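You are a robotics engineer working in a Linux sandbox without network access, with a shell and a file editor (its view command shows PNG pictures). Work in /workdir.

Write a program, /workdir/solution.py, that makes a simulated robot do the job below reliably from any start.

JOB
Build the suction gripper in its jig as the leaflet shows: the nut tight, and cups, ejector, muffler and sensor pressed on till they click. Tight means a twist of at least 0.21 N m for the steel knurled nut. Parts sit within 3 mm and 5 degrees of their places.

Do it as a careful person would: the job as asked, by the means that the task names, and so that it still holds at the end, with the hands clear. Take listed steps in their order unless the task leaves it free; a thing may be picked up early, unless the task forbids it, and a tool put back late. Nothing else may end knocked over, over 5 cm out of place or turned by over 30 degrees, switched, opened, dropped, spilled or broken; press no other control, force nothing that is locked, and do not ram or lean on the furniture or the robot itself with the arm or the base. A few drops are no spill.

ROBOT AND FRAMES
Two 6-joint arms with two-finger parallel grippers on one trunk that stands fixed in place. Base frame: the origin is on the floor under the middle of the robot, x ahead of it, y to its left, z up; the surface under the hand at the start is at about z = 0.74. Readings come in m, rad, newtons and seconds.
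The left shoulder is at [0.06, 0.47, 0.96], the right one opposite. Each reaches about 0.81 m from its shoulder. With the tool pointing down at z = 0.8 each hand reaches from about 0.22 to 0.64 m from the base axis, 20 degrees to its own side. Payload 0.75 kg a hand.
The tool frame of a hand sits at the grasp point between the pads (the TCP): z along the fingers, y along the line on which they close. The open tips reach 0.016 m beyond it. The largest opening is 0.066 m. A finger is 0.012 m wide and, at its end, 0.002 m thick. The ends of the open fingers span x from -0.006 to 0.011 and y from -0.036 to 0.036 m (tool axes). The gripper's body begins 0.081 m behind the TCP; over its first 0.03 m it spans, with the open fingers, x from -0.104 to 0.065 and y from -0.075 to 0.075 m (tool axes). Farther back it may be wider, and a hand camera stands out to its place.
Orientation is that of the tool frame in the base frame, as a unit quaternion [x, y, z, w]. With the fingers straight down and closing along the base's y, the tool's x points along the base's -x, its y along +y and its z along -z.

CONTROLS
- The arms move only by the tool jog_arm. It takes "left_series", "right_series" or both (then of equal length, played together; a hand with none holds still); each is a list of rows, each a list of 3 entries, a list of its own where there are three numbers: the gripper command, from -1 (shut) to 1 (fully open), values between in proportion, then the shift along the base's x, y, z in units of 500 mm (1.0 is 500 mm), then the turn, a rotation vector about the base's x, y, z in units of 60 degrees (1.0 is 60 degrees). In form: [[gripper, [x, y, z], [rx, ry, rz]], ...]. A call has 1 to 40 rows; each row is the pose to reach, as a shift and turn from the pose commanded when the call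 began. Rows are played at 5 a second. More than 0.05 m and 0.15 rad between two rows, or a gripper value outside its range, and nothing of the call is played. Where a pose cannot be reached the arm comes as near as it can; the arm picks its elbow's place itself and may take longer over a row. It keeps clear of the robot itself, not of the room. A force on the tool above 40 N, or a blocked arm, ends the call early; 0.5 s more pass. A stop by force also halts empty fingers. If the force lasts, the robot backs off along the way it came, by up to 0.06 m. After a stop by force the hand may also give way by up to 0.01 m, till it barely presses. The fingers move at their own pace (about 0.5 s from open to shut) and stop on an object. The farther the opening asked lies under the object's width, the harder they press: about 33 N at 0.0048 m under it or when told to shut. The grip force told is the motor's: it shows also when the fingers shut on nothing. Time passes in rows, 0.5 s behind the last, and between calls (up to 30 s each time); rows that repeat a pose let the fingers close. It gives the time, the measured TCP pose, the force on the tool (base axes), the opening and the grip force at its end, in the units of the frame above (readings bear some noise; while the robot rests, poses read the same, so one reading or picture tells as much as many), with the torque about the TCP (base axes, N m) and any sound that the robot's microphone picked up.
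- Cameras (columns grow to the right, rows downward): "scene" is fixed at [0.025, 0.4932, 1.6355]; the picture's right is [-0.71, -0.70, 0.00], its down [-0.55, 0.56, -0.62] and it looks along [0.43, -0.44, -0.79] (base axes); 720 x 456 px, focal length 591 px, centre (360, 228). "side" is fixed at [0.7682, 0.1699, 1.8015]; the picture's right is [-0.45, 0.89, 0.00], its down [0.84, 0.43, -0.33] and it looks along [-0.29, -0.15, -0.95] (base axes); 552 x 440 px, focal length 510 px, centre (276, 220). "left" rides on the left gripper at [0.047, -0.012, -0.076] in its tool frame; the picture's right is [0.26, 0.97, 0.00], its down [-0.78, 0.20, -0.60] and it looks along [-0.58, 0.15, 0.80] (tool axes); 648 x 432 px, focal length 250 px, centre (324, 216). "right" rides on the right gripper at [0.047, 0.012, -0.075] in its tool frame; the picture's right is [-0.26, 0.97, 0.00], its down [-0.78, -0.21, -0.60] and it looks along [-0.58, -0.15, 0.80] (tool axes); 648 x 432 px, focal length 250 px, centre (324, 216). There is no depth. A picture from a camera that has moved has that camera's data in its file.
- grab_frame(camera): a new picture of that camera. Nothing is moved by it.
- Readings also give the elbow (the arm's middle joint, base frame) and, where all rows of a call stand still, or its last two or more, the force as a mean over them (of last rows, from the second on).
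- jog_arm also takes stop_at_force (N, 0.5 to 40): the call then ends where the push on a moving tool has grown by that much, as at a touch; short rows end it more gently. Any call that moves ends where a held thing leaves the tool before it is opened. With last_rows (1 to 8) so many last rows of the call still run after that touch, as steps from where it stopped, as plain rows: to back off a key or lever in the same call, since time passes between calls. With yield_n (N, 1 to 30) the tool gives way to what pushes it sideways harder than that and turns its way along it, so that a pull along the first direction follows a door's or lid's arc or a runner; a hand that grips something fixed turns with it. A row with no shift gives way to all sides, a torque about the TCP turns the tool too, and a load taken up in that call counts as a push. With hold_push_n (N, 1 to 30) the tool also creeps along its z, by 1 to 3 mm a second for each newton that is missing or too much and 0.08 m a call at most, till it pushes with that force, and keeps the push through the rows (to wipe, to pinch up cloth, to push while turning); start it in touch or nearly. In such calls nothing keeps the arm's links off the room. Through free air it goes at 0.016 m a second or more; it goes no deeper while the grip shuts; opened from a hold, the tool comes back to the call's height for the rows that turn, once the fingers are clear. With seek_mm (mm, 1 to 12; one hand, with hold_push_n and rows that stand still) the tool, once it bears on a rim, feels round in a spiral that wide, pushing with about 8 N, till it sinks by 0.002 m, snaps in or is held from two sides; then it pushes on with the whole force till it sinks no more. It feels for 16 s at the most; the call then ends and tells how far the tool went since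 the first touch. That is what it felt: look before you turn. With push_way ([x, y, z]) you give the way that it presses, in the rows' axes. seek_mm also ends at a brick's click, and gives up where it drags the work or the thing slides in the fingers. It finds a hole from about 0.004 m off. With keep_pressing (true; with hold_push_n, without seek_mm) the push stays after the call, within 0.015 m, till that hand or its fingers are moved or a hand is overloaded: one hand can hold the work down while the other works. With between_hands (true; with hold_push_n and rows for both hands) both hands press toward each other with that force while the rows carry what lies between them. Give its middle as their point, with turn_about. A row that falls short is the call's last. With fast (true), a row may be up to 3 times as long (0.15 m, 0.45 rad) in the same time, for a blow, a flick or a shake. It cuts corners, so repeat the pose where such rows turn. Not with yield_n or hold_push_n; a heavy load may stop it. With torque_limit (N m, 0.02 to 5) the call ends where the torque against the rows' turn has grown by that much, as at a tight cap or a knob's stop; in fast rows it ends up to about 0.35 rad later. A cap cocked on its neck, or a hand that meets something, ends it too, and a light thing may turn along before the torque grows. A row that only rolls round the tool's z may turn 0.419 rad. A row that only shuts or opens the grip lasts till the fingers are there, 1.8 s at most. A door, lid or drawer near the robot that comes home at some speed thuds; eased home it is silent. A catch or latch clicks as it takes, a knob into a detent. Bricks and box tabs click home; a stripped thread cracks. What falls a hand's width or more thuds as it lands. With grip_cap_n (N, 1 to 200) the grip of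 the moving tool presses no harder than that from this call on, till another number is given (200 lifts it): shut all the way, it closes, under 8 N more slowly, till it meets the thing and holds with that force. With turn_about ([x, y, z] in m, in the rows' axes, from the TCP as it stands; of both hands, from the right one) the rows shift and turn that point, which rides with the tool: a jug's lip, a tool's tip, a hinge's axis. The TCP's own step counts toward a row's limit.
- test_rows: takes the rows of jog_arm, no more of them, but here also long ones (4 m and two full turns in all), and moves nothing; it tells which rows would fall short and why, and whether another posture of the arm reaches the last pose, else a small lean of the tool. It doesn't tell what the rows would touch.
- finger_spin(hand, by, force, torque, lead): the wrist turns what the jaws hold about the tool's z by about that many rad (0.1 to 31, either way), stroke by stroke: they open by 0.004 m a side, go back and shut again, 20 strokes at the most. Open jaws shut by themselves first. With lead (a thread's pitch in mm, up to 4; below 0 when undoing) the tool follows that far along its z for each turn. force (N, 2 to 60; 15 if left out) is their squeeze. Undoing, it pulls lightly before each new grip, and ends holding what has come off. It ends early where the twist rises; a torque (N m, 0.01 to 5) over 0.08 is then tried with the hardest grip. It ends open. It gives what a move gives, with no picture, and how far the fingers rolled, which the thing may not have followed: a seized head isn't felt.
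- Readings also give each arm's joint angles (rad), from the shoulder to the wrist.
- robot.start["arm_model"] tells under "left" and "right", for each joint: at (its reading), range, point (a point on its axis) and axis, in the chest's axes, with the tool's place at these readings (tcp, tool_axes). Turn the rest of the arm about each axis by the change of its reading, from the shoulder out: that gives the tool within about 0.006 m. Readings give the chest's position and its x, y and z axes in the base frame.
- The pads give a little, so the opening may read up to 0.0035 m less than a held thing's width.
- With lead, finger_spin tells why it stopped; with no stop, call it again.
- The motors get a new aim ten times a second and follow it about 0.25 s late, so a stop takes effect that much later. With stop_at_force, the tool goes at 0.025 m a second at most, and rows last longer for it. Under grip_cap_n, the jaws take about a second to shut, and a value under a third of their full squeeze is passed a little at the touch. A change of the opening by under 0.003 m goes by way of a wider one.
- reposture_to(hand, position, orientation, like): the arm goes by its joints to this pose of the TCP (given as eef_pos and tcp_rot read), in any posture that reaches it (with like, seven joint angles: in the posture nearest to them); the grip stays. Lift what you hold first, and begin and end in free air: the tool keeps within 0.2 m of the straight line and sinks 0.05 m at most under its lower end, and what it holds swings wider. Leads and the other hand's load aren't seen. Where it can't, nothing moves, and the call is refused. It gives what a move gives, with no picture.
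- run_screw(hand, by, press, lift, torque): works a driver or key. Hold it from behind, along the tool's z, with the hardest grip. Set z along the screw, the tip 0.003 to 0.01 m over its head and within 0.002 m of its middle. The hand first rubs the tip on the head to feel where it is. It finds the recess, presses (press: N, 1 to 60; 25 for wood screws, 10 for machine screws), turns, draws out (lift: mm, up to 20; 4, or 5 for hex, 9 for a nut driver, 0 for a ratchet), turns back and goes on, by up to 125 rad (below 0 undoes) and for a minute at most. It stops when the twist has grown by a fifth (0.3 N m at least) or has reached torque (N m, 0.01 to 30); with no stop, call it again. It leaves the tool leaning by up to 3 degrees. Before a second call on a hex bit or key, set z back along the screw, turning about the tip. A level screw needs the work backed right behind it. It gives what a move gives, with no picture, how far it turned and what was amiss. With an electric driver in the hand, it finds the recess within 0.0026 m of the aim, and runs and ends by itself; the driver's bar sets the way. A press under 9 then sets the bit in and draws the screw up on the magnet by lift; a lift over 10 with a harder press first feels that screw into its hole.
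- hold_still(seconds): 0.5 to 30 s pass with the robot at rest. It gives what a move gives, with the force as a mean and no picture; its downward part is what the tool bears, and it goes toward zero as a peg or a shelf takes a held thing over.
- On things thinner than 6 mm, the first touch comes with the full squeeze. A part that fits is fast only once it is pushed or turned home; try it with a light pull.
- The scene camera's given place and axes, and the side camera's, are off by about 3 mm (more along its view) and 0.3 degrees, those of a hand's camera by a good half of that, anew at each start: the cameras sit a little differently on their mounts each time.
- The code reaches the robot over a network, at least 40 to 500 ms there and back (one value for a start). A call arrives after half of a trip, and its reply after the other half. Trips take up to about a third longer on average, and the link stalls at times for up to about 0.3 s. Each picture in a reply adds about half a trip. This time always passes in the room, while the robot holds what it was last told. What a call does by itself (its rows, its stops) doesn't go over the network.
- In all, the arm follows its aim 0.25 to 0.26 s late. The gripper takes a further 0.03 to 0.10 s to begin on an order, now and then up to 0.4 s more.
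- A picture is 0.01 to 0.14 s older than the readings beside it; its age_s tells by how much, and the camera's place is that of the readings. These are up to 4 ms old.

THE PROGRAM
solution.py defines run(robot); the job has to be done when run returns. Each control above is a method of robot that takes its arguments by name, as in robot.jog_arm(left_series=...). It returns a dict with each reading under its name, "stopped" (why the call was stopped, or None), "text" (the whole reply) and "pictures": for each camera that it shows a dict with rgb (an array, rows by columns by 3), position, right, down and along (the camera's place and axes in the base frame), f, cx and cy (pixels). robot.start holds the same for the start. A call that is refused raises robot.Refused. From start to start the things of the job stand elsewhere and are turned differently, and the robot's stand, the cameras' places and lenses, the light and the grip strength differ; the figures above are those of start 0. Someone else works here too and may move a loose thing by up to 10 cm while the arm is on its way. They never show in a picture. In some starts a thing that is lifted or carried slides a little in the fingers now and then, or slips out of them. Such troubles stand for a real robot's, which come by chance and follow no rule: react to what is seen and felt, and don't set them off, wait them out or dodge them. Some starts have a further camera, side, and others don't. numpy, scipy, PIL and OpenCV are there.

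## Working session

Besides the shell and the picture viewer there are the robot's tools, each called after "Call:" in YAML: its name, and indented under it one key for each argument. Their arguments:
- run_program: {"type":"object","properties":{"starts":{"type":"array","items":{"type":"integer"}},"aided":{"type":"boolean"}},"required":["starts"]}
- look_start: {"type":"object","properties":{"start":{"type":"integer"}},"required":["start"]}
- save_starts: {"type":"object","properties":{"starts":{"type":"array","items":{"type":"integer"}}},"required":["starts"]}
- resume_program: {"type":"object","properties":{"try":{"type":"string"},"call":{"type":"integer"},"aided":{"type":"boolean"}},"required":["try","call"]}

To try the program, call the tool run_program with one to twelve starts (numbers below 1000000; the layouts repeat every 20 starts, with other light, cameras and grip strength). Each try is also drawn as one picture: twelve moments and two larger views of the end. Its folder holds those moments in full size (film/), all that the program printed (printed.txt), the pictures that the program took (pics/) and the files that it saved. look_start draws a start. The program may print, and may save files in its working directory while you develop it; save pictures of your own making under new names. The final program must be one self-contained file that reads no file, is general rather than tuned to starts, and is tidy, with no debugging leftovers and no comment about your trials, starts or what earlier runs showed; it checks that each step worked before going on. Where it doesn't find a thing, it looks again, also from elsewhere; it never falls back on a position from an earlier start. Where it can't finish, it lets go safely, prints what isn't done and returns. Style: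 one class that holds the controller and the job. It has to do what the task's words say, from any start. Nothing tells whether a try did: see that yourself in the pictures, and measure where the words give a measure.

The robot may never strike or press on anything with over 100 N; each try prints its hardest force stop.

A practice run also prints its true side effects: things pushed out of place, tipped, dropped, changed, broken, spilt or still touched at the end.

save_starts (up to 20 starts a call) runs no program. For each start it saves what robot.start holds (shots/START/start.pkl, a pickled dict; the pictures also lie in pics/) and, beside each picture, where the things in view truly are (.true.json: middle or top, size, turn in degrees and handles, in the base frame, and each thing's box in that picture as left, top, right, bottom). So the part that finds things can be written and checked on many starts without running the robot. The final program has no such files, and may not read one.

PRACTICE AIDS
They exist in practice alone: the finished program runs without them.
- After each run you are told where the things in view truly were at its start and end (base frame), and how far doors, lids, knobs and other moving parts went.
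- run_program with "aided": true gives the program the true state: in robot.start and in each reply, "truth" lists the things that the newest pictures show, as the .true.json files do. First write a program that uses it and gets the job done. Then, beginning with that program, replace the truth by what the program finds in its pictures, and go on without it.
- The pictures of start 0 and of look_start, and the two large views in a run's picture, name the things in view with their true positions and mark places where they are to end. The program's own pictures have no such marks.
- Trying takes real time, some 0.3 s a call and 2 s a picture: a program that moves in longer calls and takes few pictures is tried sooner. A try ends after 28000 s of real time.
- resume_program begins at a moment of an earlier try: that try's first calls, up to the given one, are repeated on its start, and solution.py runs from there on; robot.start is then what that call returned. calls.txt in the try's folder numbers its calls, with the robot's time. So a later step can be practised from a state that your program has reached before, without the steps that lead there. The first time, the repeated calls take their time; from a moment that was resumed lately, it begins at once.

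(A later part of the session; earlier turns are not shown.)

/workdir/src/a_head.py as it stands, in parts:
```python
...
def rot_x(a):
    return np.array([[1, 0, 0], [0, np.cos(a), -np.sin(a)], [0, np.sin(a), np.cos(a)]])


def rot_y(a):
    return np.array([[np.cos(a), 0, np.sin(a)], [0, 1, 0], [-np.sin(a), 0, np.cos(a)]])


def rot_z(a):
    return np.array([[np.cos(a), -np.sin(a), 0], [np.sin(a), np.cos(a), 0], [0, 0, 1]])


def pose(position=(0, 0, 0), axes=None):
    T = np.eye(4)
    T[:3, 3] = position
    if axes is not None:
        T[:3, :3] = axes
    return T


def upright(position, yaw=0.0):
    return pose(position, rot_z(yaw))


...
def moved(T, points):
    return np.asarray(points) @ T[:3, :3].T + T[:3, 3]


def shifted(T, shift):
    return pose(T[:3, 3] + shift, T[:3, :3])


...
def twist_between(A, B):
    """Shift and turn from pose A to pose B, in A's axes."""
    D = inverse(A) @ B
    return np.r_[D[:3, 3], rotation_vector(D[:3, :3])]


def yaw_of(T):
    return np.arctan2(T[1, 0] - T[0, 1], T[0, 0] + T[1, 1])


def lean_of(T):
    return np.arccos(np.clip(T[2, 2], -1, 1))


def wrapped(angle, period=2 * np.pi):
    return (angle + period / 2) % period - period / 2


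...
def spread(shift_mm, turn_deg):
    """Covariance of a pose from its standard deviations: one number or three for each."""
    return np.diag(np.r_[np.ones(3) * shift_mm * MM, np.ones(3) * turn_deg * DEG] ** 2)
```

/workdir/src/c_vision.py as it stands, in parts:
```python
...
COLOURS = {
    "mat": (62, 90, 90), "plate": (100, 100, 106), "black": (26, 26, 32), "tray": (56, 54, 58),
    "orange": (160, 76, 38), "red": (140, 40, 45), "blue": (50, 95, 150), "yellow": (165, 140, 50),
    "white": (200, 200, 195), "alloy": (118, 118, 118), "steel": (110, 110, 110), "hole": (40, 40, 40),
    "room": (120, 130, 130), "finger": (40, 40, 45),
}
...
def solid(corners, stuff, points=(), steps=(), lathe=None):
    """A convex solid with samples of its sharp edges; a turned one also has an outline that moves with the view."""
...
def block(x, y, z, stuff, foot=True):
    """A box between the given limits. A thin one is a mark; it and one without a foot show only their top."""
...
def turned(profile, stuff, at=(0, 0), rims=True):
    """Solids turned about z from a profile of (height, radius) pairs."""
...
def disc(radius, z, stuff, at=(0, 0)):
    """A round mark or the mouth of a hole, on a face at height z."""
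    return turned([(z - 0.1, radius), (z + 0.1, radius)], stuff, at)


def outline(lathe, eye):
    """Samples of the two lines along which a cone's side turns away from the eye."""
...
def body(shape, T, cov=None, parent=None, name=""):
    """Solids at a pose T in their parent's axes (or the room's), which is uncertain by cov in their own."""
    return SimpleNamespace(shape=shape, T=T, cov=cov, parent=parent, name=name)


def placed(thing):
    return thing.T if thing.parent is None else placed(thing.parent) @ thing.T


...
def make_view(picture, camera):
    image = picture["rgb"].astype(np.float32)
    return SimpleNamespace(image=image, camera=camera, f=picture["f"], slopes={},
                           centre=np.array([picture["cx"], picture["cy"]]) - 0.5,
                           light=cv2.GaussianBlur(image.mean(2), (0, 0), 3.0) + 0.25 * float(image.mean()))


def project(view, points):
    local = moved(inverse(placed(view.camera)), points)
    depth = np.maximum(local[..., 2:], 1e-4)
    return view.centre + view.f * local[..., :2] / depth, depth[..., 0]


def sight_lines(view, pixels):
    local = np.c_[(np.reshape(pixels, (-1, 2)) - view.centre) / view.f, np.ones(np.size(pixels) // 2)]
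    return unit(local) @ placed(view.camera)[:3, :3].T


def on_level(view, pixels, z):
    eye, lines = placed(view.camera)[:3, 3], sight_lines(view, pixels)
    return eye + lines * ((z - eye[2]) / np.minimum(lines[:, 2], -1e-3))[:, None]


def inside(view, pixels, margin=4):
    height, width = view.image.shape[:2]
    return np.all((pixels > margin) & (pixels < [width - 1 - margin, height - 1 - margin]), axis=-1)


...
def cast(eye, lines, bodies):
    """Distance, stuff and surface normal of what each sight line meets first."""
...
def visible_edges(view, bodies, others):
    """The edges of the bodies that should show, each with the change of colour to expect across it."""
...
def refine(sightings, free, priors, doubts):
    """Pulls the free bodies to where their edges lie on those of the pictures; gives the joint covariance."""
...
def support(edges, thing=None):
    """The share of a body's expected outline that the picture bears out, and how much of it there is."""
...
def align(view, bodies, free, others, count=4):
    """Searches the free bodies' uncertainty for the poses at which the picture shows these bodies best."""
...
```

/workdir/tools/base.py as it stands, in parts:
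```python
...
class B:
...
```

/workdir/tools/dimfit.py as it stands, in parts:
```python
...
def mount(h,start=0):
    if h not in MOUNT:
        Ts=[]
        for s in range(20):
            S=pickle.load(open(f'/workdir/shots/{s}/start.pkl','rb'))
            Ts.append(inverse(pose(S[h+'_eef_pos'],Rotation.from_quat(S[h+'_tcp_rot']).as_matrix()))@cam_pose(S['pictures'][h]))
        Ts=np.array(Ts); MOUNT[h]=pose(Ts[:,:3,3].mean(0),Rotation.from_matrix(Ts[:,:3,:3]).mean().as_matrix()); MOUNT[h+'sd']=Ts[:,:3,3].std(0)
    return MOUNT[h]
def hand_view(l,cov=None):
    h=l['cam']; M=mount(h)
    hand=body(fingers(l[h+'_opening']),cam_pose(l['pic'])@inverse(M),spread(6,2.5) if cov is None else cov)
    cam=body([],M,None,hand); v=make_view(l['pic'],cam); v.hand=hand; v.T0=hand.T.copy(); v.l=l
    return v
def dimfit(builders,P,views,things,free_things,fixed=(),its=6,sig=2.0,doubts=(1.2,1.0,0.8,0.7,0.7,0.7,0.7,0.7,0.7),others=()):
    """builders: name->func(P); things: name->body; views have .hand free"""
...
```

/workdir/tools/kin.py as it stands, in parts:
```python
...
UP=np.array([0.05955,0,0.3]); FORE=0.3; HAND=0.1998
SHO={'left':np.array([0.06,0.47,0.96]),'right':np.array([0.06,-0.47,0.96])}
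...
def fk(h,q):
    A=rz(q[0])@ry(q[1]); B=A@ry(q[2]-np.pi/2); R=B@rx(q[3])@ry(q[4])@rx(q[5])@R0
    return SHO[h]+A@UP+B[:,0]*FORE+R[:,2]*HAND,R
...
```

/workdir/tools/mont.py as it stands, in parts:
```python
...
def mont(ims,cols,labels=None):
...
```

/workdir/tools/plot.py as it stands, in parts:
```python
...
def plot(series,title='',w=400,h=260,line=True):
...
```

View /workdir/v/a.png

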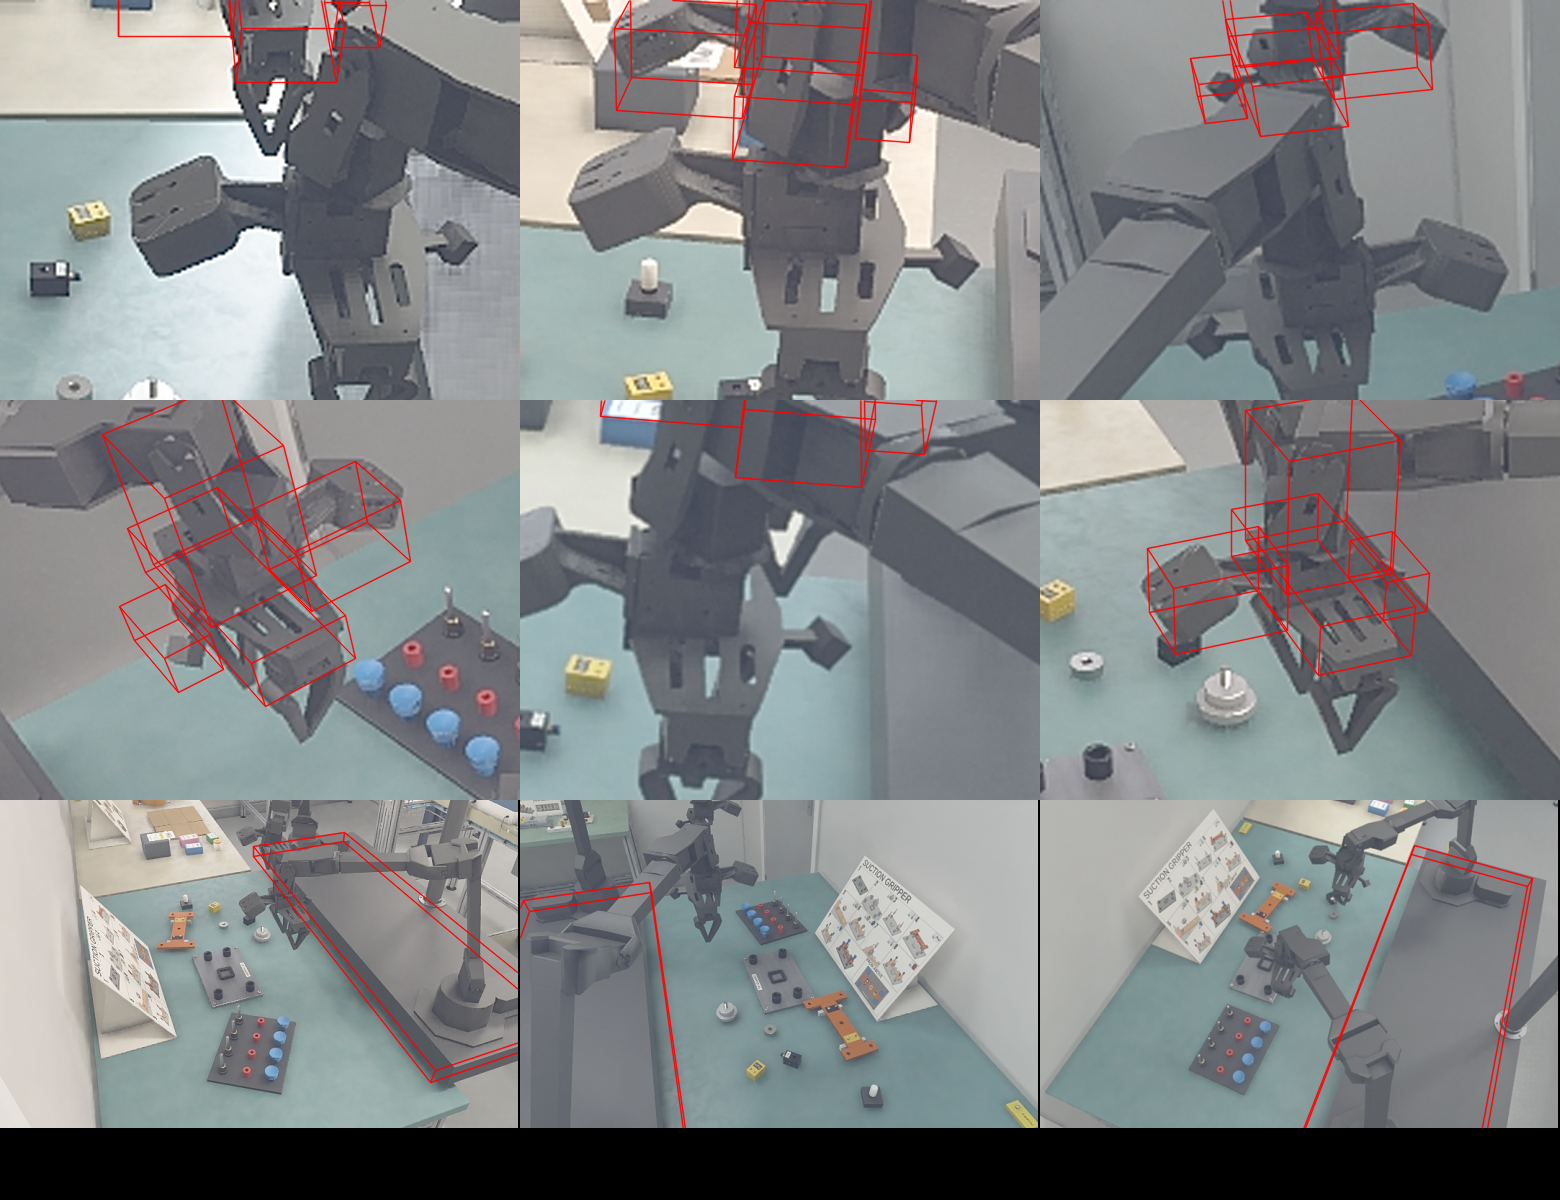

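```bash
cd /workdir && cat > src/b_arm.py <<'E'


# ---------------------------------------------------------------- an arm, in the base's axes from its shoulder

UPPER_ARM, FOREARM, HAND = np.array([0.05955, 0.0, 0.3]), 0.3, 0.1998
JOINT_RANGE = np.array([[-3.0, -1.8, 0.05, -3.0, -1.8, -3.0], [3.0, 1.2, 3.0, 3.0, 2.15, 3.0]])
STIFFNESS = np.array([43.0, 265.0, 227.0, 78.0, 37.0, 10.4])
JOINT_SIGNS = {"left": np.array([-1, 1, 1, -1, 1, -1]), "right": np.ones(6)}
SHOULDERS = {"left": np.array([0.06, 0.47, 0.0]), "right": np.array([0.06, -0.47, 0.0])}
GRIP_POINT = np.array([4.0, 0.0, 11.0]) * MM


def arm_pose(q):
    upper = rot_z(q[0]) @ rot_y(q[1])
    fore = upper @ rot_y(q[2] - np.pi / 2)
    axes = fore @ rot_x(q[3]) @ rot_y(q[4]) @ rot_x(q[5]) @ rot_y(np.pi / 2)
    return pose(upper @ UPPER_ARM + FOREARM * fore[:, 0] + HAND * axes[:, 2], axes)


def wrist_place(T):
    return T[:3, 3] - HAND * T[:3, 2]


def arm_joints(T, roll=0.0):
    """The joint angles for a tool pose; of the wrist's two postures the one nearer to the given forearm roll."""
    wrist, upper = wrist_place(T), np.linalg.norm(UPPER_ARM)
    crook = np.arctan2(UPPER_ARM[0], UPPER_ARM[2])
    bend = np.arccos(np.clip((wrist @ wrist - upper ** 2 - FOREARM ** 2) / (2 * upper * FOREARM), -1, 1))
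    waist = np.arctan2(wrist[1], wrist[0])
    shoulder = (np.arctan2(np.hypot(wrist[0], wrist[1]), wrist[2]) - crook
                - np.arctan2(FOREARM * np.sin(bend), upper + FOREARM * np.cos(bend)))
    M = (rot_z(waist) @ rot_y(shoulder + bend + crook - np.pi / 2)).T @ T[:3, :3] @ rot_y(-np.pi / 2)
    q = np.array([waist, shoulder, bend + crook, np.arctan2(M[1, 0], -M[2, 0]), np.arccos(np.clip(M[0, 0], -1, 1)),
                  np.arctan2(M[0, 1], M[0, 2])])
    if abs(wrapped(q[3] - roll)) > np.pi / 2:
        q[3:] = wrapped(q[3] + np.pi), -q[4], wrapped(q[5] + np.pi)
    return q


def slopes_of(function, x):
    """How a pose shifts and turns (in its own axes) with each of the numbers that it depends on."""
    T = function(x)
    return np.array([twist_between(T, function(x + 1e-5 * step)) for step in np.eye(len(x))]).T / 1e-5


def weight_levers(q):
    """How far the weight that the shoulder, the elbow and the wrist's pitch bear stands out from them (m)."""
    elbow = (rot_y(q[1]) @ UPPER_ARM)[0]
    wrist = FOREARM * np.sin(q[1] + q[2])
    hand = rot_y(q[1] + q[2] - np.pi / 2) @ rot_x(q[3]) @ rot_y(q[4])
    return np.array([0, 0.9 * elbow + 0.55 * wrist + 0.025 * hand[0, 0], 0.55 * wrist + 0.025 * hand[0, 0], 0,
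                     0.1 * (hand[0, 0] * hand[1, 1] - hand[1, 0] * hand[0, 1]), 0])


def hand_pose(point, heading, tilt):
    """The hand with its grip on a point, the jaws closing level, the fingers leaning toward the heading."""
    axes = rot_z(heading) @ rot_y(np.pi - tilt)
    return pose(point - axes @ GRIP_POINT, axes)


def camera_mount(side):
    mirror = 1 if side == "left" else -1
    axes = rot_z(-mirror * 14.87 * DEG) @ rot_y(-36.63 * DEG) @ rot_z(np.pi / 2)
    return pose(np.array([47.0, -12.4 * mirror, -75.3]) * MM, axes)
E
cat > src/d_shapes.py <<'E'


# ---------------------------------------------------------------- the things, in mm from the middle of their foot

TABLE = 0.74
STEM_PLACES = [(31, -90), (-31, -90), (48, 90), (-48, 90)]
TRAY_COLUMNS = (-82.5, -27.5, 27.5, 82.5)


def mark(x, y, z, stuff):
    return block(x, y, (z - 0.1, z + 0.1), stuff)


def slab(x, y, height, stuff):
    """A plate whose sides lie in shadow."""
    return [block((-x, x), (-y, y), (height - 0.5, height), stuff),
            block((0.3 - x, x - 0.3), (0.3 - y, y - 0.3), (0, height - 0.5), "hole", foot=False)]


def jig_shape():
    shape = slab(76, 122, 8, "plate") + [mark((-68, -56), (-35.2, 35.2), 8, "white")]
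    for at in STEM_PLACES:
        shape += turned([(8, 12.7), (29.2, 12.7)], "black", at)
    for side in (1, -1):
        for inner, z in ((15.6, (8, 14.3)), (17.1, (14.3, 15.8))):
            wall = sorted((side * inner, side * 23.25))
            shape += [block(wall, (-20, 20), z, "black"), block((-20, 20), wall, z, "black")]
        for y in (113, -113):
            shape += turned([(8, 4.1), (10.5, 4.1)], "steel", (side * 66.9, y))
    return shape


def tray_shape():
    rings = [turned([(8, 11.75), (14.1, 11.75)], "hole", (60, y))[0] for y in TRAY_COLUMNS]
    return slab(90, 114.5, 8, "tray") + rings


def frame_shape():
    shape = [block((-22, 22), (-76, 76), (0, 8), "orange"), block((-61, 61), (76, 104), (0, 8), "orange"),
             block((-44, 44), (-104, -76), (0, 8), "orange")] + disc(5.4, 8, "hole")
    for at in STEM_PLACES:
        shape += disc(4.5, 8, "hole", at)
    for y, stuff in ((52, "black"), (-52, "yellow")):
        shape.append(mark((-18, 18), (y - 11, y + 11), 8, stuff))
        for x, radius in ((-10, 3.6), (11, 2.6)):
            shape += turned([(8, radius), (13.8, radius), (15, radius - 1.2)], "steel", (x, y))
    return shape


def ejector_shape():
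    return ([block((-19, 19), (-12, 12), (0, 25), "black"), mark((-15.2, -6.6), (-8.5, 8.5), 25, "white"),
             block((-31, -19), (-5, 5), (11, 21), "finger", foot=False)])


def sensor_shape():
    return ([block((-17.5, 17.5), (-12.6, 12.6), (0, 23), "yellow"), mark((0, 12.3), (-9.7, 9.7), 23, "black")]
            + disc(2.5, 23.3, "hole", (-9.6, 5.9)) + disc(2.5, 23.3, "hole", (-9.6, -5.9)))


SHAPES = {
    "jig": jig_shape(),
    "tray": tray_shape(),
    "frame": frame_shape(),
    "ejector": ejector_shape(),
    "sensor": sensor_shape(),
    "holder": [block((-20, 20), (-20, 20), (0, 14), "black")],
    "flange": (turned([(8, 28), (18, 28), (18, 20), (32, 20)], "alloy")
               + turned([(32, 4.6), (52.5, 4.6), (54, 3.6)], "steel")),
    "stem": turned([(0, 8), (21, 8), (21, 3.9), (58.7, 3.9), (62, 2.4)], "steel"),
    "nut": turned([(0, 15.7), (15, 15.7)], "steel") + disc(5.4, 15, "hole"),
    "muffler": turned([(0, 7.8), (5, 7.8)], "black") + turned([(5, 7.8), (29.5, 7.8), (31, 6.3)], "white"),
    "sleeve": turned([(0, 8.9), (20, 8.9)], "red") + disc(4.3, 20, "hole"),
    "cup": turned([(0, 8.4), (13, 8.4), (15.9, 14), (18, 10), (23.9, 15), (26.4, 10), (31, 16), (32, 16)], "blue"),
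}
BOSS = [block((-15, 15), (-15, 15), (0, 8), "alloy")]


# ---------------------------------------------------------------- the hand, in mm in the tool's axes

FINGER = ([(-1.1, 0, 16), (8.5, 0, 16.2), (-1.1, 2.5, 15.7), (8.6, 2.5, 15.7), (-14, 3.4, -20), (16, 17.5, -20),
           (-29, 8, -63), (27, 8, -65), (-29, 20, -59), (25, 28, -54)],
          [(28.3, 8.5, -49), (28, 26, -47.6), (32.2, 8, -54), (28, 28, -54), (31.4, 8.3, -65), (28, 26, -60),
           (25, 8.4, -73), (13, 26, -72), (-22, 9, -76), (-22, 30, -76), (20.5, 7.6, -43), (18, 26, -46)])
FINGER_LINES = np.array([[(8.58, 2.52, 15.73), (15.92, 17.48, -20)], [(-1.07, -0.15, 15.94), (-13.98, 3.4, -20)],
                         [(8.36, -0.02, 16.19), (-1.07, -0.15, 15.94)]])


def fingers(opening):
    return [solid((np.array(part) + [0, opening / MM / 2, 0]) * [1, side, 1], "finger")
            for part in FINGER for side in (1, -1)]


def hand_body(side):
    """The rail, the wrist and the two camera mounts."""
    rail = [(x * w, y * reach, z) for w, reach in ((36, 25), (24, 75)) for x in (1, -1) for y in (1, -1)
            for z in (-79, -111)]
    eye = [(x, y * (1 if side == "right" else -1), z) for y in (0, 26)
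           for x, z in ((65.5, -81), (51, -70.5), (36, -85), (55, -96))]
    return [solid(rail, "finger"), solid(eye, "finger"), block((-104, -30), (-24, 24), (-135, -82), "finger"),
            block((-38, 38), (-38, 38), (-225, -111), "finger")]
E
cat > /tmp/an.py <<'E'
exec(open('/workdir/tools/dimfit.py').read())
import kin
for h in('left','right'): print(twist_between(mount(h),camera_mount(h))/([MM]*3+[DEG]*3), mount(h)[:3,3])
q=np.array([.3,.4,1.2,.3,.8,-.2]); print(arm_joints(arm_pose(q)), kin.fk('left',q)[0]-kin.SHO['left']-arm_pose(q)[:3,3], weight_levers(q))
print(hand_pose(np.zeros(3),0,0),hand_pose(np.zeros(3),0,.5))
def truth_world(s):
    T={}
    for f in glob.glob(f'shots/{s}/pics/*.true.json'):
        for t in json.load(open(f))['things']: T[t['name'],tuple(t['centre'])]=t
    W=[body(SHAPES['jig'],upright([.535,.03,.74]),name='jig')]; P={'stem':[],'cup':[],'sleeve':[]}
    for (n,c),t in T.items():
        k=n.split()[-1]; yaw=(t['yaw']+90)*DEG; p=np.array([c[0],c[1],t['foot_top_z'][0]])
        if k=='ejector': p+=rot_z(yaw)@[.006,0,0]
        if k in SHAPES: W.append(body(SHAPES[k],upright(p,yaw),name=k))
        if k in P: P[k].append(p); ty=yaw
    c=np.mean(P['sleeve'],0) if len(P['sleeve'])==4 else np.mean(P['cup'],0)+rot_z(ty)@[.06,0,0]
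    W.append(body(SHAPES['tray'],upright([c[0],c[1],.74],ty),name='tray'))
    return W
open('tools/truthw.py','w').write(open('/tmp/an.py').read().split("print(hand_pose")[1].split('\n',1)[1].split("open('tools/truthw")[0])
D={};VV=[]
for s in range(20):
    S=pickle.load(open(f'shots/{s}/start.pkl','rb')); W=truth_world(s)
    for h in('left','right'):
        v=hand_view(dict(S,cam=h,pic=S['pictures'][h]),spread(6,2)); m=align(v,W,[v.hand],[v.hand]); v.hand.cov=spread(8,3)
        e=visible_edges(v,W,[v.hand]); refine([(v,e)],[v.hand],[v.T0],[1.5,1,.7,.7]); print(s,h,round(support(e)[0],2),twist_between(v.T0,v.hand.T)/([MM]*3+[DEG]*3))
        VV.append((s,h,v.hand.T,support(e)[0]))
pickle.dump(VV,open('tools/start_hands.pkl','wb'))
E
python3 /tmp/an.py; cat tools/truthw.py | head -3
```

```text
[ 0.05   0.39  -0.252 -0.018 -0.01  -0.06 ] [ 0.047 -0.012 -0.075]
[-0.127  0.617 -0.473  0.002  0.01   0.014] [ 0.047  0.013 -0.075]
[ 0.3  0.4  1.2  0.3  0.8 -0.2] [-0.  0.  0.] [0.    0.336 0.182 0.    0.064 0.   ]
[[-1.     0.     0.     0.004]
 [ 0.     1.     0.     0.   ]
 [-0.     0.    -1.     0.011]
 [ 0.     0.     0.     1.   ]] [[-0.878  0.     0.479 -0.002]
 [ 0.     1.     0.     0.   ]
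 [-0.479  0.    -0.878  0.012]
 [ 0.     0.     0.     1.   ]]
0 left 0.68 [-0.895 -3.656 -0.845  1.385  0.383 -1.148]
0 right 0.8 [ 2.032  3.45  -1.842 -0.025 -1.435  2.914]
1 left 0.79 [-1.681  1.305 -0.747 -0.806 -0.642 -1.408]
1 right 0.76 [-2.732 -4.284  0.216  2.989 -2.277  1.447]
2 left 0.77 [-1.606  3.062  0.93  -2.006  0.224 -3.128]
2 right 0.74 [-0.962 -2.773 -0.962  2.247  0.352  3.942]
3 left 0.8 [-0.67   0.783 -1.891 -0.43   0.063  2.378]
3 right 0.81 [ 1.232  0.684 -0.711 -2.669  3.715 -0.477]
4 left 0.8 [ 1.151 -1.372 -0.199  1.713  1.839 -2.128]
4 right 0.69 [-3.375 -6.397 -0.837  1.049  1.074 -1.468]
5 left 0.79 [-2.421  2.763 -0.204 -2.654 -0.87  -3.476]
5 right 0.8 [-5.011 -1.616  0.673  2.321 -0.473 -2.117]
6 left 0.82 [ 1.721  1.481 -0.6    0.135  0.813 -0.846]
6 right 0.74 [-6.747 -8.297 -1.494  2.286  0.213 -1.823]
7 left 0.76 [ 0.017  1.639 -2.538 -0.049  1.135  1.862]
7 right 0.83 [ 3.601  6.907 -3.517 -1.393  0.226  3.273]
8 left 0.74 [-1.064  2.732  0.17  -0.296  1.074 -2.202]
8 right 0.78 [-2.625 -1.502  1.041 -0.344  1.765 -0.841]
9 left 0.77 [ 1.335  3.125  0.844  0.931  1.879 -1.295]
9 right 0.8 [ 2.96   1.02  -2.399 -2.198  2.986 -1.573]
10 left 0.75 [ 2.676  4.523 -2.375  1.914  2.34   5.385]
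10 right 0.8 [-1.752  5.46  -1.72   1.019 -2.359  1.17 ]
11 left 0.86 [-0.467  2.028  3.012  1.302  2.796  0.004]
11 right 0.8 [ 5.525  6.757 -3.074 -2.679  0.699  1.436]
12 left 0.8 [-0.153  0.611 -0.028  0.126  0.362 -3.908]
12 right 0.74 [ 0.795  2.388 -2.399 -0.167  0.233  0.924]
13 left 0.87 [ 0.593  7.537  2.467 -2.003  2.801 -1.175]
13 right 0.75 [-4.989 -6.657  0.736  1.394  2.302  1.435]
14 left 0.75 [ 2.373  0.497 -1.635  0.878  1.132 -1.045]
14 right 0.83 [ 1.911  1.583 -2.819 -1.001  0.493 -1.132]
15 left 0.78 [ 0.898 -0.334  0.373  3.45   1.805 -0.603]
15 right 0.68 [-3.918  2.049 -0.041  2.984 -5.393  0.249]
16 left 0.77 [-1.074 -3.218 -1.538  0.76  -2.113  0.146]
16 right 0.8 [ -4.933 -10.086  -2.001   1.411   2.453   1.638]
17 left 0.82 [ 3.03  -2.403 -2.075  1.752  0.291 -3.21 ]
17 right 0.81 [ 9.25   3.519 -8.049 -4.064  4.04   1.277]
18 left 0.86 [-0.455  2.61  -0.302 -2.228 -0.242 -0.434]
18 right 0.77 [-0.653  3.367  2.371  1.793 -2.157 -0.158]
19 left 0.82 [-1.725  1.667 -0.803 -0.947  0.248  0.626]
19 right 0.59 [-1.889  2.427 -3.887 -1.908 -1.275  1.374]
def truth_world(s):
    T={}
    for f in glob.glob(f'shots/{s}/pics/*.true.json'):
```

```bash
cd /workdir && sed -i 's/np.array(\[47.0, -12.4 \* mirror, -75.3\])/np.array([47.0, -12.5 * mirror, -75.0])/' src/b_arm.py && cat > /tmp/an.py <<'E'
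exec(open('/workdir/tools/dimfit.py').read());exec(open('tools/truthw.py').read())
VV=pickle.load(open('tools/start_hands.pkl','rb'))
names=list(COLOURS); D={n:[] for n in names}
yy,xx=np.mgrid[0:432:2,0:648:2]; px=np.c_[xx.ravel(),yy.ravel()].astype(float)
for s,h,T,sup in VV:
    S=pickle.load(open(f'shots/{s}/start.pkl','rb')); W=truth_world(s)
    v=hand_view(dict(S,cam=h,pic=S['pictures'][h])); v.hand.T=T
    d,st,n=cast(placed(v.camera)[:3,3],sight_lines(v,px),W+[v.hand]); g=on_level(v,px,.74)
    st[(st==STUFF['mat'])&~((g[:,0]>.27)&(g[:,0]<.66)&(np.abs(g[:,1])<.5))]=STUFF['room']
    im=cv2.GaussianBlur(v.image,(0,0),.7)[::2,::2].reshape(-1,3); ref=np.median(im[st==STUFF['mat']],0)
    lg=np.log(im+6); lr=np.log(ref+6)
    F=np.c_[lg[:,1]-lg[:,0],lg[:,2]-lg[:,1],lg.mean(1)-lr.mean()]
    M=st.reshape(216,324).astype(np.uint8); ok=(cv2.erode(M,np.ones((2,2)))==cv2.dilate(M,np.ones((2,2)))).ravel()
    for k,nm in enumerate(names):
        f=F[ok&(st==k)]
        if len(f)>3: D[nm].append(f[np.random.choice(len(f),60)])
ser=[];ser2=[]
for nm in names:
    if not D[nm]: continue
    f=np.vstack(D[nm]); q=np.percentile(f,[10,50,90],axis=0); print(f'{nm:8s}',len(f),q[:,0],q[:,1],q[:,2],'between-picture sd',np.std([np.median(a,0) for a in D[nm]],0))
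    if nm in('mat','plate','black','orange','red','blue','yellow','alloy'): f=f[np.random.choice(len(f),300)]; ser.append((f[:,0],f[:,1]));ser2.append((f[:,0],f[:,2]))
cv2.imwrite('v/a.png',mont([plot(ser,'mat plate black orange red blue yellow alloy',700,600,False),plot(ser2,'',700,600,False)],2))
E
python3 /tmp/an.py
```

```text
mat      2400 [0.17  0.224 0.284] [-0.042 -0.002  0.033] [-0.118  0.004  0.134] between-picture sd [0.034 0.026 0.018]
plate    2400 [-0.035  0.01   0.054] [-0.023  0.025  0.057] [-0.225 -0.072  0.112] between-picture sd [0.032 0.027 0.172]
black    2400 [-0.001  0.053  0.113] [0.08  0.159 0.224] [-1.025 -0.83  -0.569] between-picture sd [0.032 0.028 0.074]
tray     2280 [-0.025  0.036  0.101] [0.055 0.117 0.172] [-0.717 -0.609 -0.511] between-picture sd [0.038 0.035 0.061]
orange   1380 [-0.642 -0.572 -0.15 ] [-0.596 -0.49  -0.104] [-0.534 -0.244  0.026] between-picture sd [0.184 0.178 0.193]
red      1920 [-0.924 -0.809 -0.531] [0.015 0.091 0.166] [-0.692 -0.523 -0.189] between-picture sd [0.21  0.048 0.14 ]
blue     1980 [0.345 0.495 0.612] [0.283 0.349 0.396] [-0.418 -0.084  0.073] between-picture sd [0.088 0.052 0.134]
yellow   1200 [-0.219 -0.161 -0.11 ] [-0.864 -0.683 -0.368] [0.071 0.192 0.45 ] between-picture sd [0.035 0.15  0.114]
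white    1980 [-0.049 -0.009  0.029] [-0.059 -0.018  0.004] [0.211 0.453 0.58 ] between-picture sd [0.026 0.022 0.077]
alloy    2160 [-0.041  0.001  0.061] [-0.048 -0.002  0.033] [-0.17   0.236  0.448] between-picture sd [0.04  0.029 0.129]
steel    2400 [-0.069 -0.001  0.113] [-0.08  -0.015  0.057] [-0.601  0.025  0.666] between-picture sd [0.03  0.033 0.377]
hole     2400 [-0.671  0.036  0.112] [-0.035  0.102  0.154] [-0.793 -0.633 -0.237] between-picture sd [0.058 0.058 0.171]
room     2400 [-0.045  0.038  0.259] [-0.072 -0.025  0.028] [-0.181  0.093  0.523] between-picture sd [0.083 0.028 0.117]
finger   2400 [-0.014  0.045  0.101] [-0.007  0.111  0.169] [-0.921 -0.761 -0.092] between-picture sd [0.032 0.03  0.077]
```

```bash
cd /workdir && cat > src/e_search.py <<'E'


# ---------------------------------------------------------------- finding things by their colours

# Logarithms of green over red, of blue over green and of the brightness over the mat's: means, then deviations.
TONES = {
    "mat": (0.22, 0, 0, 0.055, 0.04, 0.3), "plate": (0.01, 0.025, 0, 0.045, 0.04, 0.35),
    "black": (0.05, 0.14, -0.83, 0.06, 0.07, 0.22), "tray": (0.035, 0.11, -0.6, 0.06, 0.055, 0.18),
    "orange": (-0.58, -0.5, -0.15, 0.13, 0.13, 0.35), "red": (-0.78, 0.09, -0.4, 0.17, 0.08, 0.35),
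    "blue": (0.48, 0.33, 0, 0.12, 0.07, 0.35), "yellow": (-0.15, -0.68, 0.2, 0.07, 0.19, 0.35),
    "white": (-0.01, -0.02, 0.55, 0.045, 0.04, 0.25), "alloy": (0, 0, 0.2, 0.05, 0.04, 0.35),
    "steel": (0.01, -0.01, 0.05, 0.06, 0.055, 0.45), "hole": (0, 0.08, -0.6, 0.3, 0.15, 0.4),
    "room": (0, 0, 0, 9, 9, 9), "finger": (0.04, 0.1, -0.6, 0.15, 0.15, 0.5),
}


def likeness(view):
    """For each stuff and pixel, from 0 to 1, how well the pixel's colour suits that stuff."""
    if view.likeness is None:
        logs = np.log(cv2.GaussianBlur(view.image, (0, 0), 0.7) + 6)
        tones = np.dstack([logs[..., 1] - logs[..., 0], logs[..., 2] - logs[..., 1], logs.mean(2)])
        on_mat = (np.abs(tones[..., 0] - 0.22) < 0.11) & (np.abs(tones[..., 1]) < 0.07)
        tones[..., 2] -= np.median(tones[..., 2][on_mat] if on_mat.sum() > 2000 else tones[..., 2])
        table = np.array([TONES[name] for name in COLOURS], np.float32)
        view.likeness = np.array([1 / (1 + (np.sum(((tones - t[:3]) / t[3:]) ** 2, 2) / 7) ** 2) for t in table])
    return view.likeness


def cloud_of(bodies):
    return np.vstack([moved(placed(b), part.corners) for b in bodies for part in b.shape])


def rendering(view, bodies, side=36):
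    """A square grid of pixels over the bodies, with what each would show if nothing else were there."""
    eye = placed(view.camera)[:3, 3]
    corners = project(view, cloud_of(bodies))[0].clip(-400, 1100)
    low, high = corners.min(0), corners.max(0)
    rim = 0.14 * (high - low).min() + 2
    pixels = np.stack(np.meshgrid(*np.linspace(low - rim, high + rim, side).T), -1).reshape(-1, 2)
    lines = sight_lines(view, pixels)
    depth, stuff, _ = cast(eye, lines, bodies)
    return pixels, lines, depth, stuff


def resemblance(view, bodies, others):
    """How well the colours suit the bodies where these should show, and what share of them should."""
    pixels, lines, depth, stuff = rendering(view, bodies)
    others = [b for b in others if not any(b is own for own in bodies)]
    shown = (depth < cast(placed(view.camera)[:3, 3], lines, others)[0] + 0.3 * MM) & inside(view, pixels, 1)
    shown &= np.isfinite(depth)
    if not shown.any():
        return 0.0, 0.0
    columns, rows = pixels[shown].round().astype(int).T
    weight = np.bincount(stuff[shown])[stuff[shown]] ** -0.3
    suits = likeness(view)[stuff[shown], rows, columns]
    return float(weight @ suits / weight.sum()), float(shown.sum() / np.isfinite(depth).sum())


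def template(view, bodies):
    """Points on the bodies with their stuff, and points just outside their outline."""
    side = 28
    _, lines, depth, stuff = rendering(view, bodies, side)
    hit = np.isfinite(depth)
    if hit.sum() < 8:
        return None
    mask = hit.reshape(side, side).astype(np.uint8)
    around = np.flatnonzero(cv2.dilate(mask, np.ones((5, 5))) > cv2.dilate(mask, np.ones((3, 3))))
    share = np.cumsum(np.bincount(stuff[hit])[stuff[hit]] ** -0.5)
    chosen = np.flatnonzero(hit)[np.searchsorted(share, (np.arange(60) + 0.5) / 60 * share[-1])]
    around = around[np.linspace(0, len(around) - 1, 24).astype(int)]
    eye = placed(view.camera)[:3, 3]
    points = eye + lines[chosen] * depth[chosen, None]
    beside = eye + lines[around] * ((points[:, 2].mean() - eye[2]) / lines[around, 2])[:, None]
    return np.vstack([points, beside]), stuff[chosen], np.bincount(stuff[hit]).argmax()


def covered(view, bodies):
    """The pixels that the bodies take up."""
    mask = np.zeros(view.image.shape[:2], np.uint8)
    for thing in bodies:
        for part in thing.shape:
            pixels, depth = project(view, moved(placed(thing), part.corners))
            if depth.max() > 0.01:
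                cv2.fillConvexPoly(mask, cv2.convexHull(pixels.clip(-9000, 9000).astype(np.int32)), 1)
    return mask > 0


def likely_poses(view, bodies, rests, period, area, hidden, count=3):
    """The poses of the first body, from a grid over the area and all turns of each rest, that suit the colours best."""
    maps = np.pad(np.where(hidden, np.float32(0.4), likeness(view)), ((0, 0), (1, 1), (1, 1)), constant_values=0.4)
    leader, before = bodies[0], bodies[0].T
    radius = np.ptp(cloud_of(bodies), axis=0)[:2].max() / 2
    pitch = np.clip(0.2 * radius, 3 * MM, 9 * MM)
    grid = np.stack(np.meshgrid(np.arange(*area[0], pitch), np.arange(*area[1], pitch), [0]), -1).reshape(-1, 3)
    grid = grid[inside(view, project(view, grid + TABLE * UP)[0], 10)]
    tiles = np.unique(np.floor(grid / 0.16), axis=0, return_inverse=True)[1].ravel()
    found = []
    for places in (grid[tiles == k] for k in np.unique(tiles)):
        middle = places.mean(0)
        for rest in rests:
            turn = period if lean_of(rest) < 0.5 else 2 * np.pi
            for yaw in np.linspace(0, turn, max(1, int(turn * radius / pitch / 1.7)), endpoint=False):
                leader.T = upright(middle, yaw) @ rest
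                sampled = template(view, bodies)
                if sampled is None:
                    continue
                points, stuff, main = sampled
                pixels = project(view, points[None] + (places - middle)[:, None])[0] + 1.5
                columns, rows = (pixels[..., k].clip(0, maps.shape[2 - k] - 1).astype(int) for k in (0, 1))
                within = maps[stuff, rows[:, :len(stuff)], columns[:, :len(stuff)]].mean(1)
                merit = within * (1 - 0.7 * maps[main, rows[:, len(stuff):], columns[:, len(stuff):]].mean(1))
                for _ in range(count):
                    best = merit.argmax()
                    found.append((merit[best], shifted(leader.T, places[best] - middle)))
                    merit[np.linalg.norm(places - places[best], axis=1) < radius] = 0
    leader.T = before
    poses = []
    for merit, T in sorted(found, key=lambda entry: -entry[0]):
        steps = [twist_between(T, other) for other in poses]
        if merit > 0.3 and all(np.linalg.norm(s[:3]) + radius * np.linalg.norm(s[3:]) > 0.8 * radius for s in steps):
            poses.append(T)
            if len(poses) == count:
                break
    return poses


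def resting_spread(T, shift_mm, turn_deg):
    """Covariance, in its own axes, of a thing that may slide and turn on a level face."""
    axes = np.kron(np.eye(2), T[:3, :3])
    return axes.T @ spread([shift_mm, shift_mm, 0.15], [0.15, 0.15, turn_deg]) @ axes
E
python3 - <<'E'
import re
p='/workdir/src/c_vision.py'; s=open(p).read()
s=s.replace('f=picture["f"], slopes={},','f=picture["f"], likeness=None,')
open(p,'w').write(s)
E
cat > /tmp/an.py <<'E'
exec(open('/workdir/tools/dimfit.py').read());exec(open('tools/truthw.py').read())
import time
VV=pickle.load(open('tools/start_hands.pkl','rb'))
def family(kind):
    b=body(SHAPES[kind],upright([.5,0,.74]),name=kind); B=[b]
    if kind=='tray':
        for y in TRAY_COLUMNS:
            for k,x in(('stem',60),('sleeve',0),('cup',-60)): B.append(body(SHAPES[k],pose(np.array([x,y,8])*MM),parent=b))
    if kind=='holder': B.append(body(SHAPES['muffler'],pose([0,0,.014]),parent=b))
    return B
PER=dict(jig=2*np.pi,tray=2*np.pi,frame=2*np.pi,flange=0,nut=0,ejector=2*np.pi,sensor=2*np.pi,holder=np.pi/2)
for s,h,T,sup in VV[:int(sys.argv[1])]:
    S=pickle.load(open(f'shots/{s}/start.pkl','rb')); W=truth_world(s)
    v=hand_view(dict(S,cam=h,pic=S['pictures'][h]),spread(6,2)); known=[]; line=f'{s} {h} '
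    for kind in (('jig','tray') if h=='left' else ('jig','frame','flange','holder','ejector','sensor','nut')):
        t0=time.time(); B=family(kind); H=v.hand.T.copy()
        P=likely_poses(v,B,[pose([0,0,.754 if kind=='frame' else .74])],PER[kind],((.28,.76),(-.55,.55)),covered(v,known+[v.hand])); t1=time.time(); R=[]
        for T0 in P:
            B[0].T=T0; B[0].cov=resting_spread(T0,5,5 if PER[kind] else .01); v.hand.T=H; free=[B[0]]+([v.hand] if kind=='jig' else [])
            align(v,B,free,known+[v.hand]); e=visible_edges(v,B,known+[v.hand]); 
            if len(e.points)==0: continue
            refine([(v,e)],free,[T0,H][:len(free)],[1,.7,.7]); r=resemblance(v,B,known+[v.hand]); R.append((support(e)[0]*r[0]*min(1,r[1]+.4),support(e)[0],*r,B[0].T,v.hand.T))
        v.hand.T=H
        R.sort(key=lambda r:-r[0])
        if not R: line+=f'| {kind} none '; continue
        r=R[0]; B[0].T=r[4]; tr=[w for w in W if w.name==kind]
        if r[0]>.4: known+=B; v.hand.T=r[5]
        d=(np.linalg.norm(r[4][:2,3]-tr[0].T[:2,3])*1e3,wrapped(yaw_of(r[4])-yaw_of(tr[0].T))/DEG*(PER[kind]>0)) if tr else (-1,0)
        line+=f'| {kind} {r[1]:.2f} {r[2]:.2f} v{r[3]:.1f} d{d[0]:.0f} y{d[1]:.0f} t{t1-t0:.1f}'
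    print(line)
E
time python3 /tmp/an.py 16
```

```text
0 left | jig 0.76 0.94 v0.4 d5 y-0 t2.3| tray 0.67 0.88 v0.6 d3 y0 t3.9
0 right | jig 0.82 0.93 v0.6 d11 y3 t3.1| frame 0.84 0.75 v1.0 d10 y2 t2.4| flange 0.61 0.95 v1.0 d1 y-0 t0.1| holder 0.82 0.76 v1.0 d-1 y0 t0.6| ejector 0.42 0.63 v1.0 d652 y117 t1.7| sensor 0.12 0.26 v1.0 d-1 y0 t3.3| nut 0.76 0.81 v0.9 d4 y0 t0.2
1 left | jig 0.81 0.84 v0.5 d11 y-1 t2.6| tray 0.75 0.81 v0.9 d6 y-2 t4.2
1 right | jig 0.80 0.96 v0.4 d23 y2 t2.9| frame 0.64 0.71 v1.0 d26 y3 t2.1| flange 0.60 0.98 v1.0 d15 y-0 t0.1| holder 0.84 0.83 v1.0 d-1 y0 t0.5| ejector 0.54 0.72 v0.9 d18 y-17 t1.4| sensor 0.46 0.57 v1.0 d-1 y0 t2.7| nut 0.82 0.88 v1.0 d17 y-0 t0.2
2 left | jig 0.86 0.80 v0.6 d28 y-3 t2.4| tray 0.75 0.84 v1.0 d25 y-4 t3.9
2 right | jig 0.80 0.97 v0.3 d25 y4 t2.9| frame 0.72 0.76 v1.0 d29 y4 t2.1| flange 0.56 0.96 v1.0 d13 y0 t0.1| holder 0.55 0.68 v0.5 d-1 y0 t0.5| ejector 0.70 0.77 v0.7 d20 y7 t1.3| sensor 0.79 0.58 v1.0 d-1 y0 t2.7| nut 0.78 0.86 v1.0 d16 y0 t0.2
3 left | jig 0.84 0.90 v0.5 d8 y2 t3.1| tray 0.82 0.85 v0.8 d5 y2 t4.8
3 right | jig 0.85 0.98 v0.4 d17 y-2 t2.8| frame 0.73 0.76 v1.0 d14 y-2 t2.0| flange 0.71 0.98 v1.0 d8 y-0 t0.1| holder 0.34 0.60 v1.0 d-1 y0 t0.5| ejector 0.94 0.79 v1.0 d3 y-3 t1.4| sensor 0.12 0.33 v1.0 d-1 y0 t2.6| nut 0.84 0.87 v1.0 d8 y0 t0.2
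4 left | jig 0.62 0.84 v0.4 d4 y179 t2.6| tray 0.39 0.82 v0.8 d6 y-4 t4.9
4 right | jig 0.72 0.94 v0.4 d5 y-1 t2.8| frame 0.62 0.60 v1.0 d4 y-1 t2.1| flange 0.67 0.97 v1.0 d6 y0 t0.1| holder 0.53 0.83 v0.5 d-1 y0 t0.5| ejector 0.87 0.61 v1.0 d7 y2 t1.4| sensor 0.92 0.61 v1.0 d-1 y0 t2.7| nut 0.83 0.85 v1.0 d8 y0 t0.2
5 left | jig 0.26 0.60 v1.0 d151 y176 t2.6| tray 0.61 0.86 v0.9 d28 y-3 t4.5
5 right | jig 0.84 0.96 v0.6 d5 y-2 t3.4| frame 0.73 0.76 v1.0 d14 y-2 t2.6| flange 0.69 0.93 v1.0 d7 y0 t0.1| holder 0.83 0.70 v1.0 d-1 y0 t0.6| ejector 0.34 0.68 v1.0 d488 y-86 t1.6| sensor 0.87 0.50 v1.0 d-1 y0 t2.9| nut 0.86 0.77 v1.0 d12 y0 t0.2
6 left | jig 0.82 0.97 v0.4 d5 y-1 t2.6| tray 0.84 0.90 v0.8 d6 y-1 t4.6
6 right | jig 0.78 0.96 v0.5 d11 y-2 t2.9| frame 0.68 0.74 v1.0 d14 y-2 t2.1| flange 0.60 0.95 v1.0 d16 y-0 t0.1| holder 0.74 0.79 v0.4 d-1 y0 t0.6| ejector 0.73 0.67 v1.0 d19 y-3 t1.6| sensor 0.72 0.51 v1.0 d-1 y0 t2.8| nut 0.74 0.78 v1.0 d15 y0 t0.2
7 left | jig 0.78 0.93 v0.4 d7 y2 t2.2| tray 0.70 0.88 v0.9 d6 y2 t3.8
7 right | jig 0.83 0.95 v0.6 d6 y3 t3.2| frame 0.77 0.75 v1.0 d13 y3 t2.4| flange 0.65 0.97 v1.0 d6 y-0 t0.1| holder 0.80 0.76 v0.5 d-1 y0 t0.6| ejector 0.91 0.81 v0.8 d10 y-1 t1.8| sensor 0.15 0.31 v1.0 d-1 y0 t3.3| nut 0.84 0.82 v1.0 d9 y0 t0.3
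real	2m45.507s
user	2m43.713s
sys	0m0.949s
```

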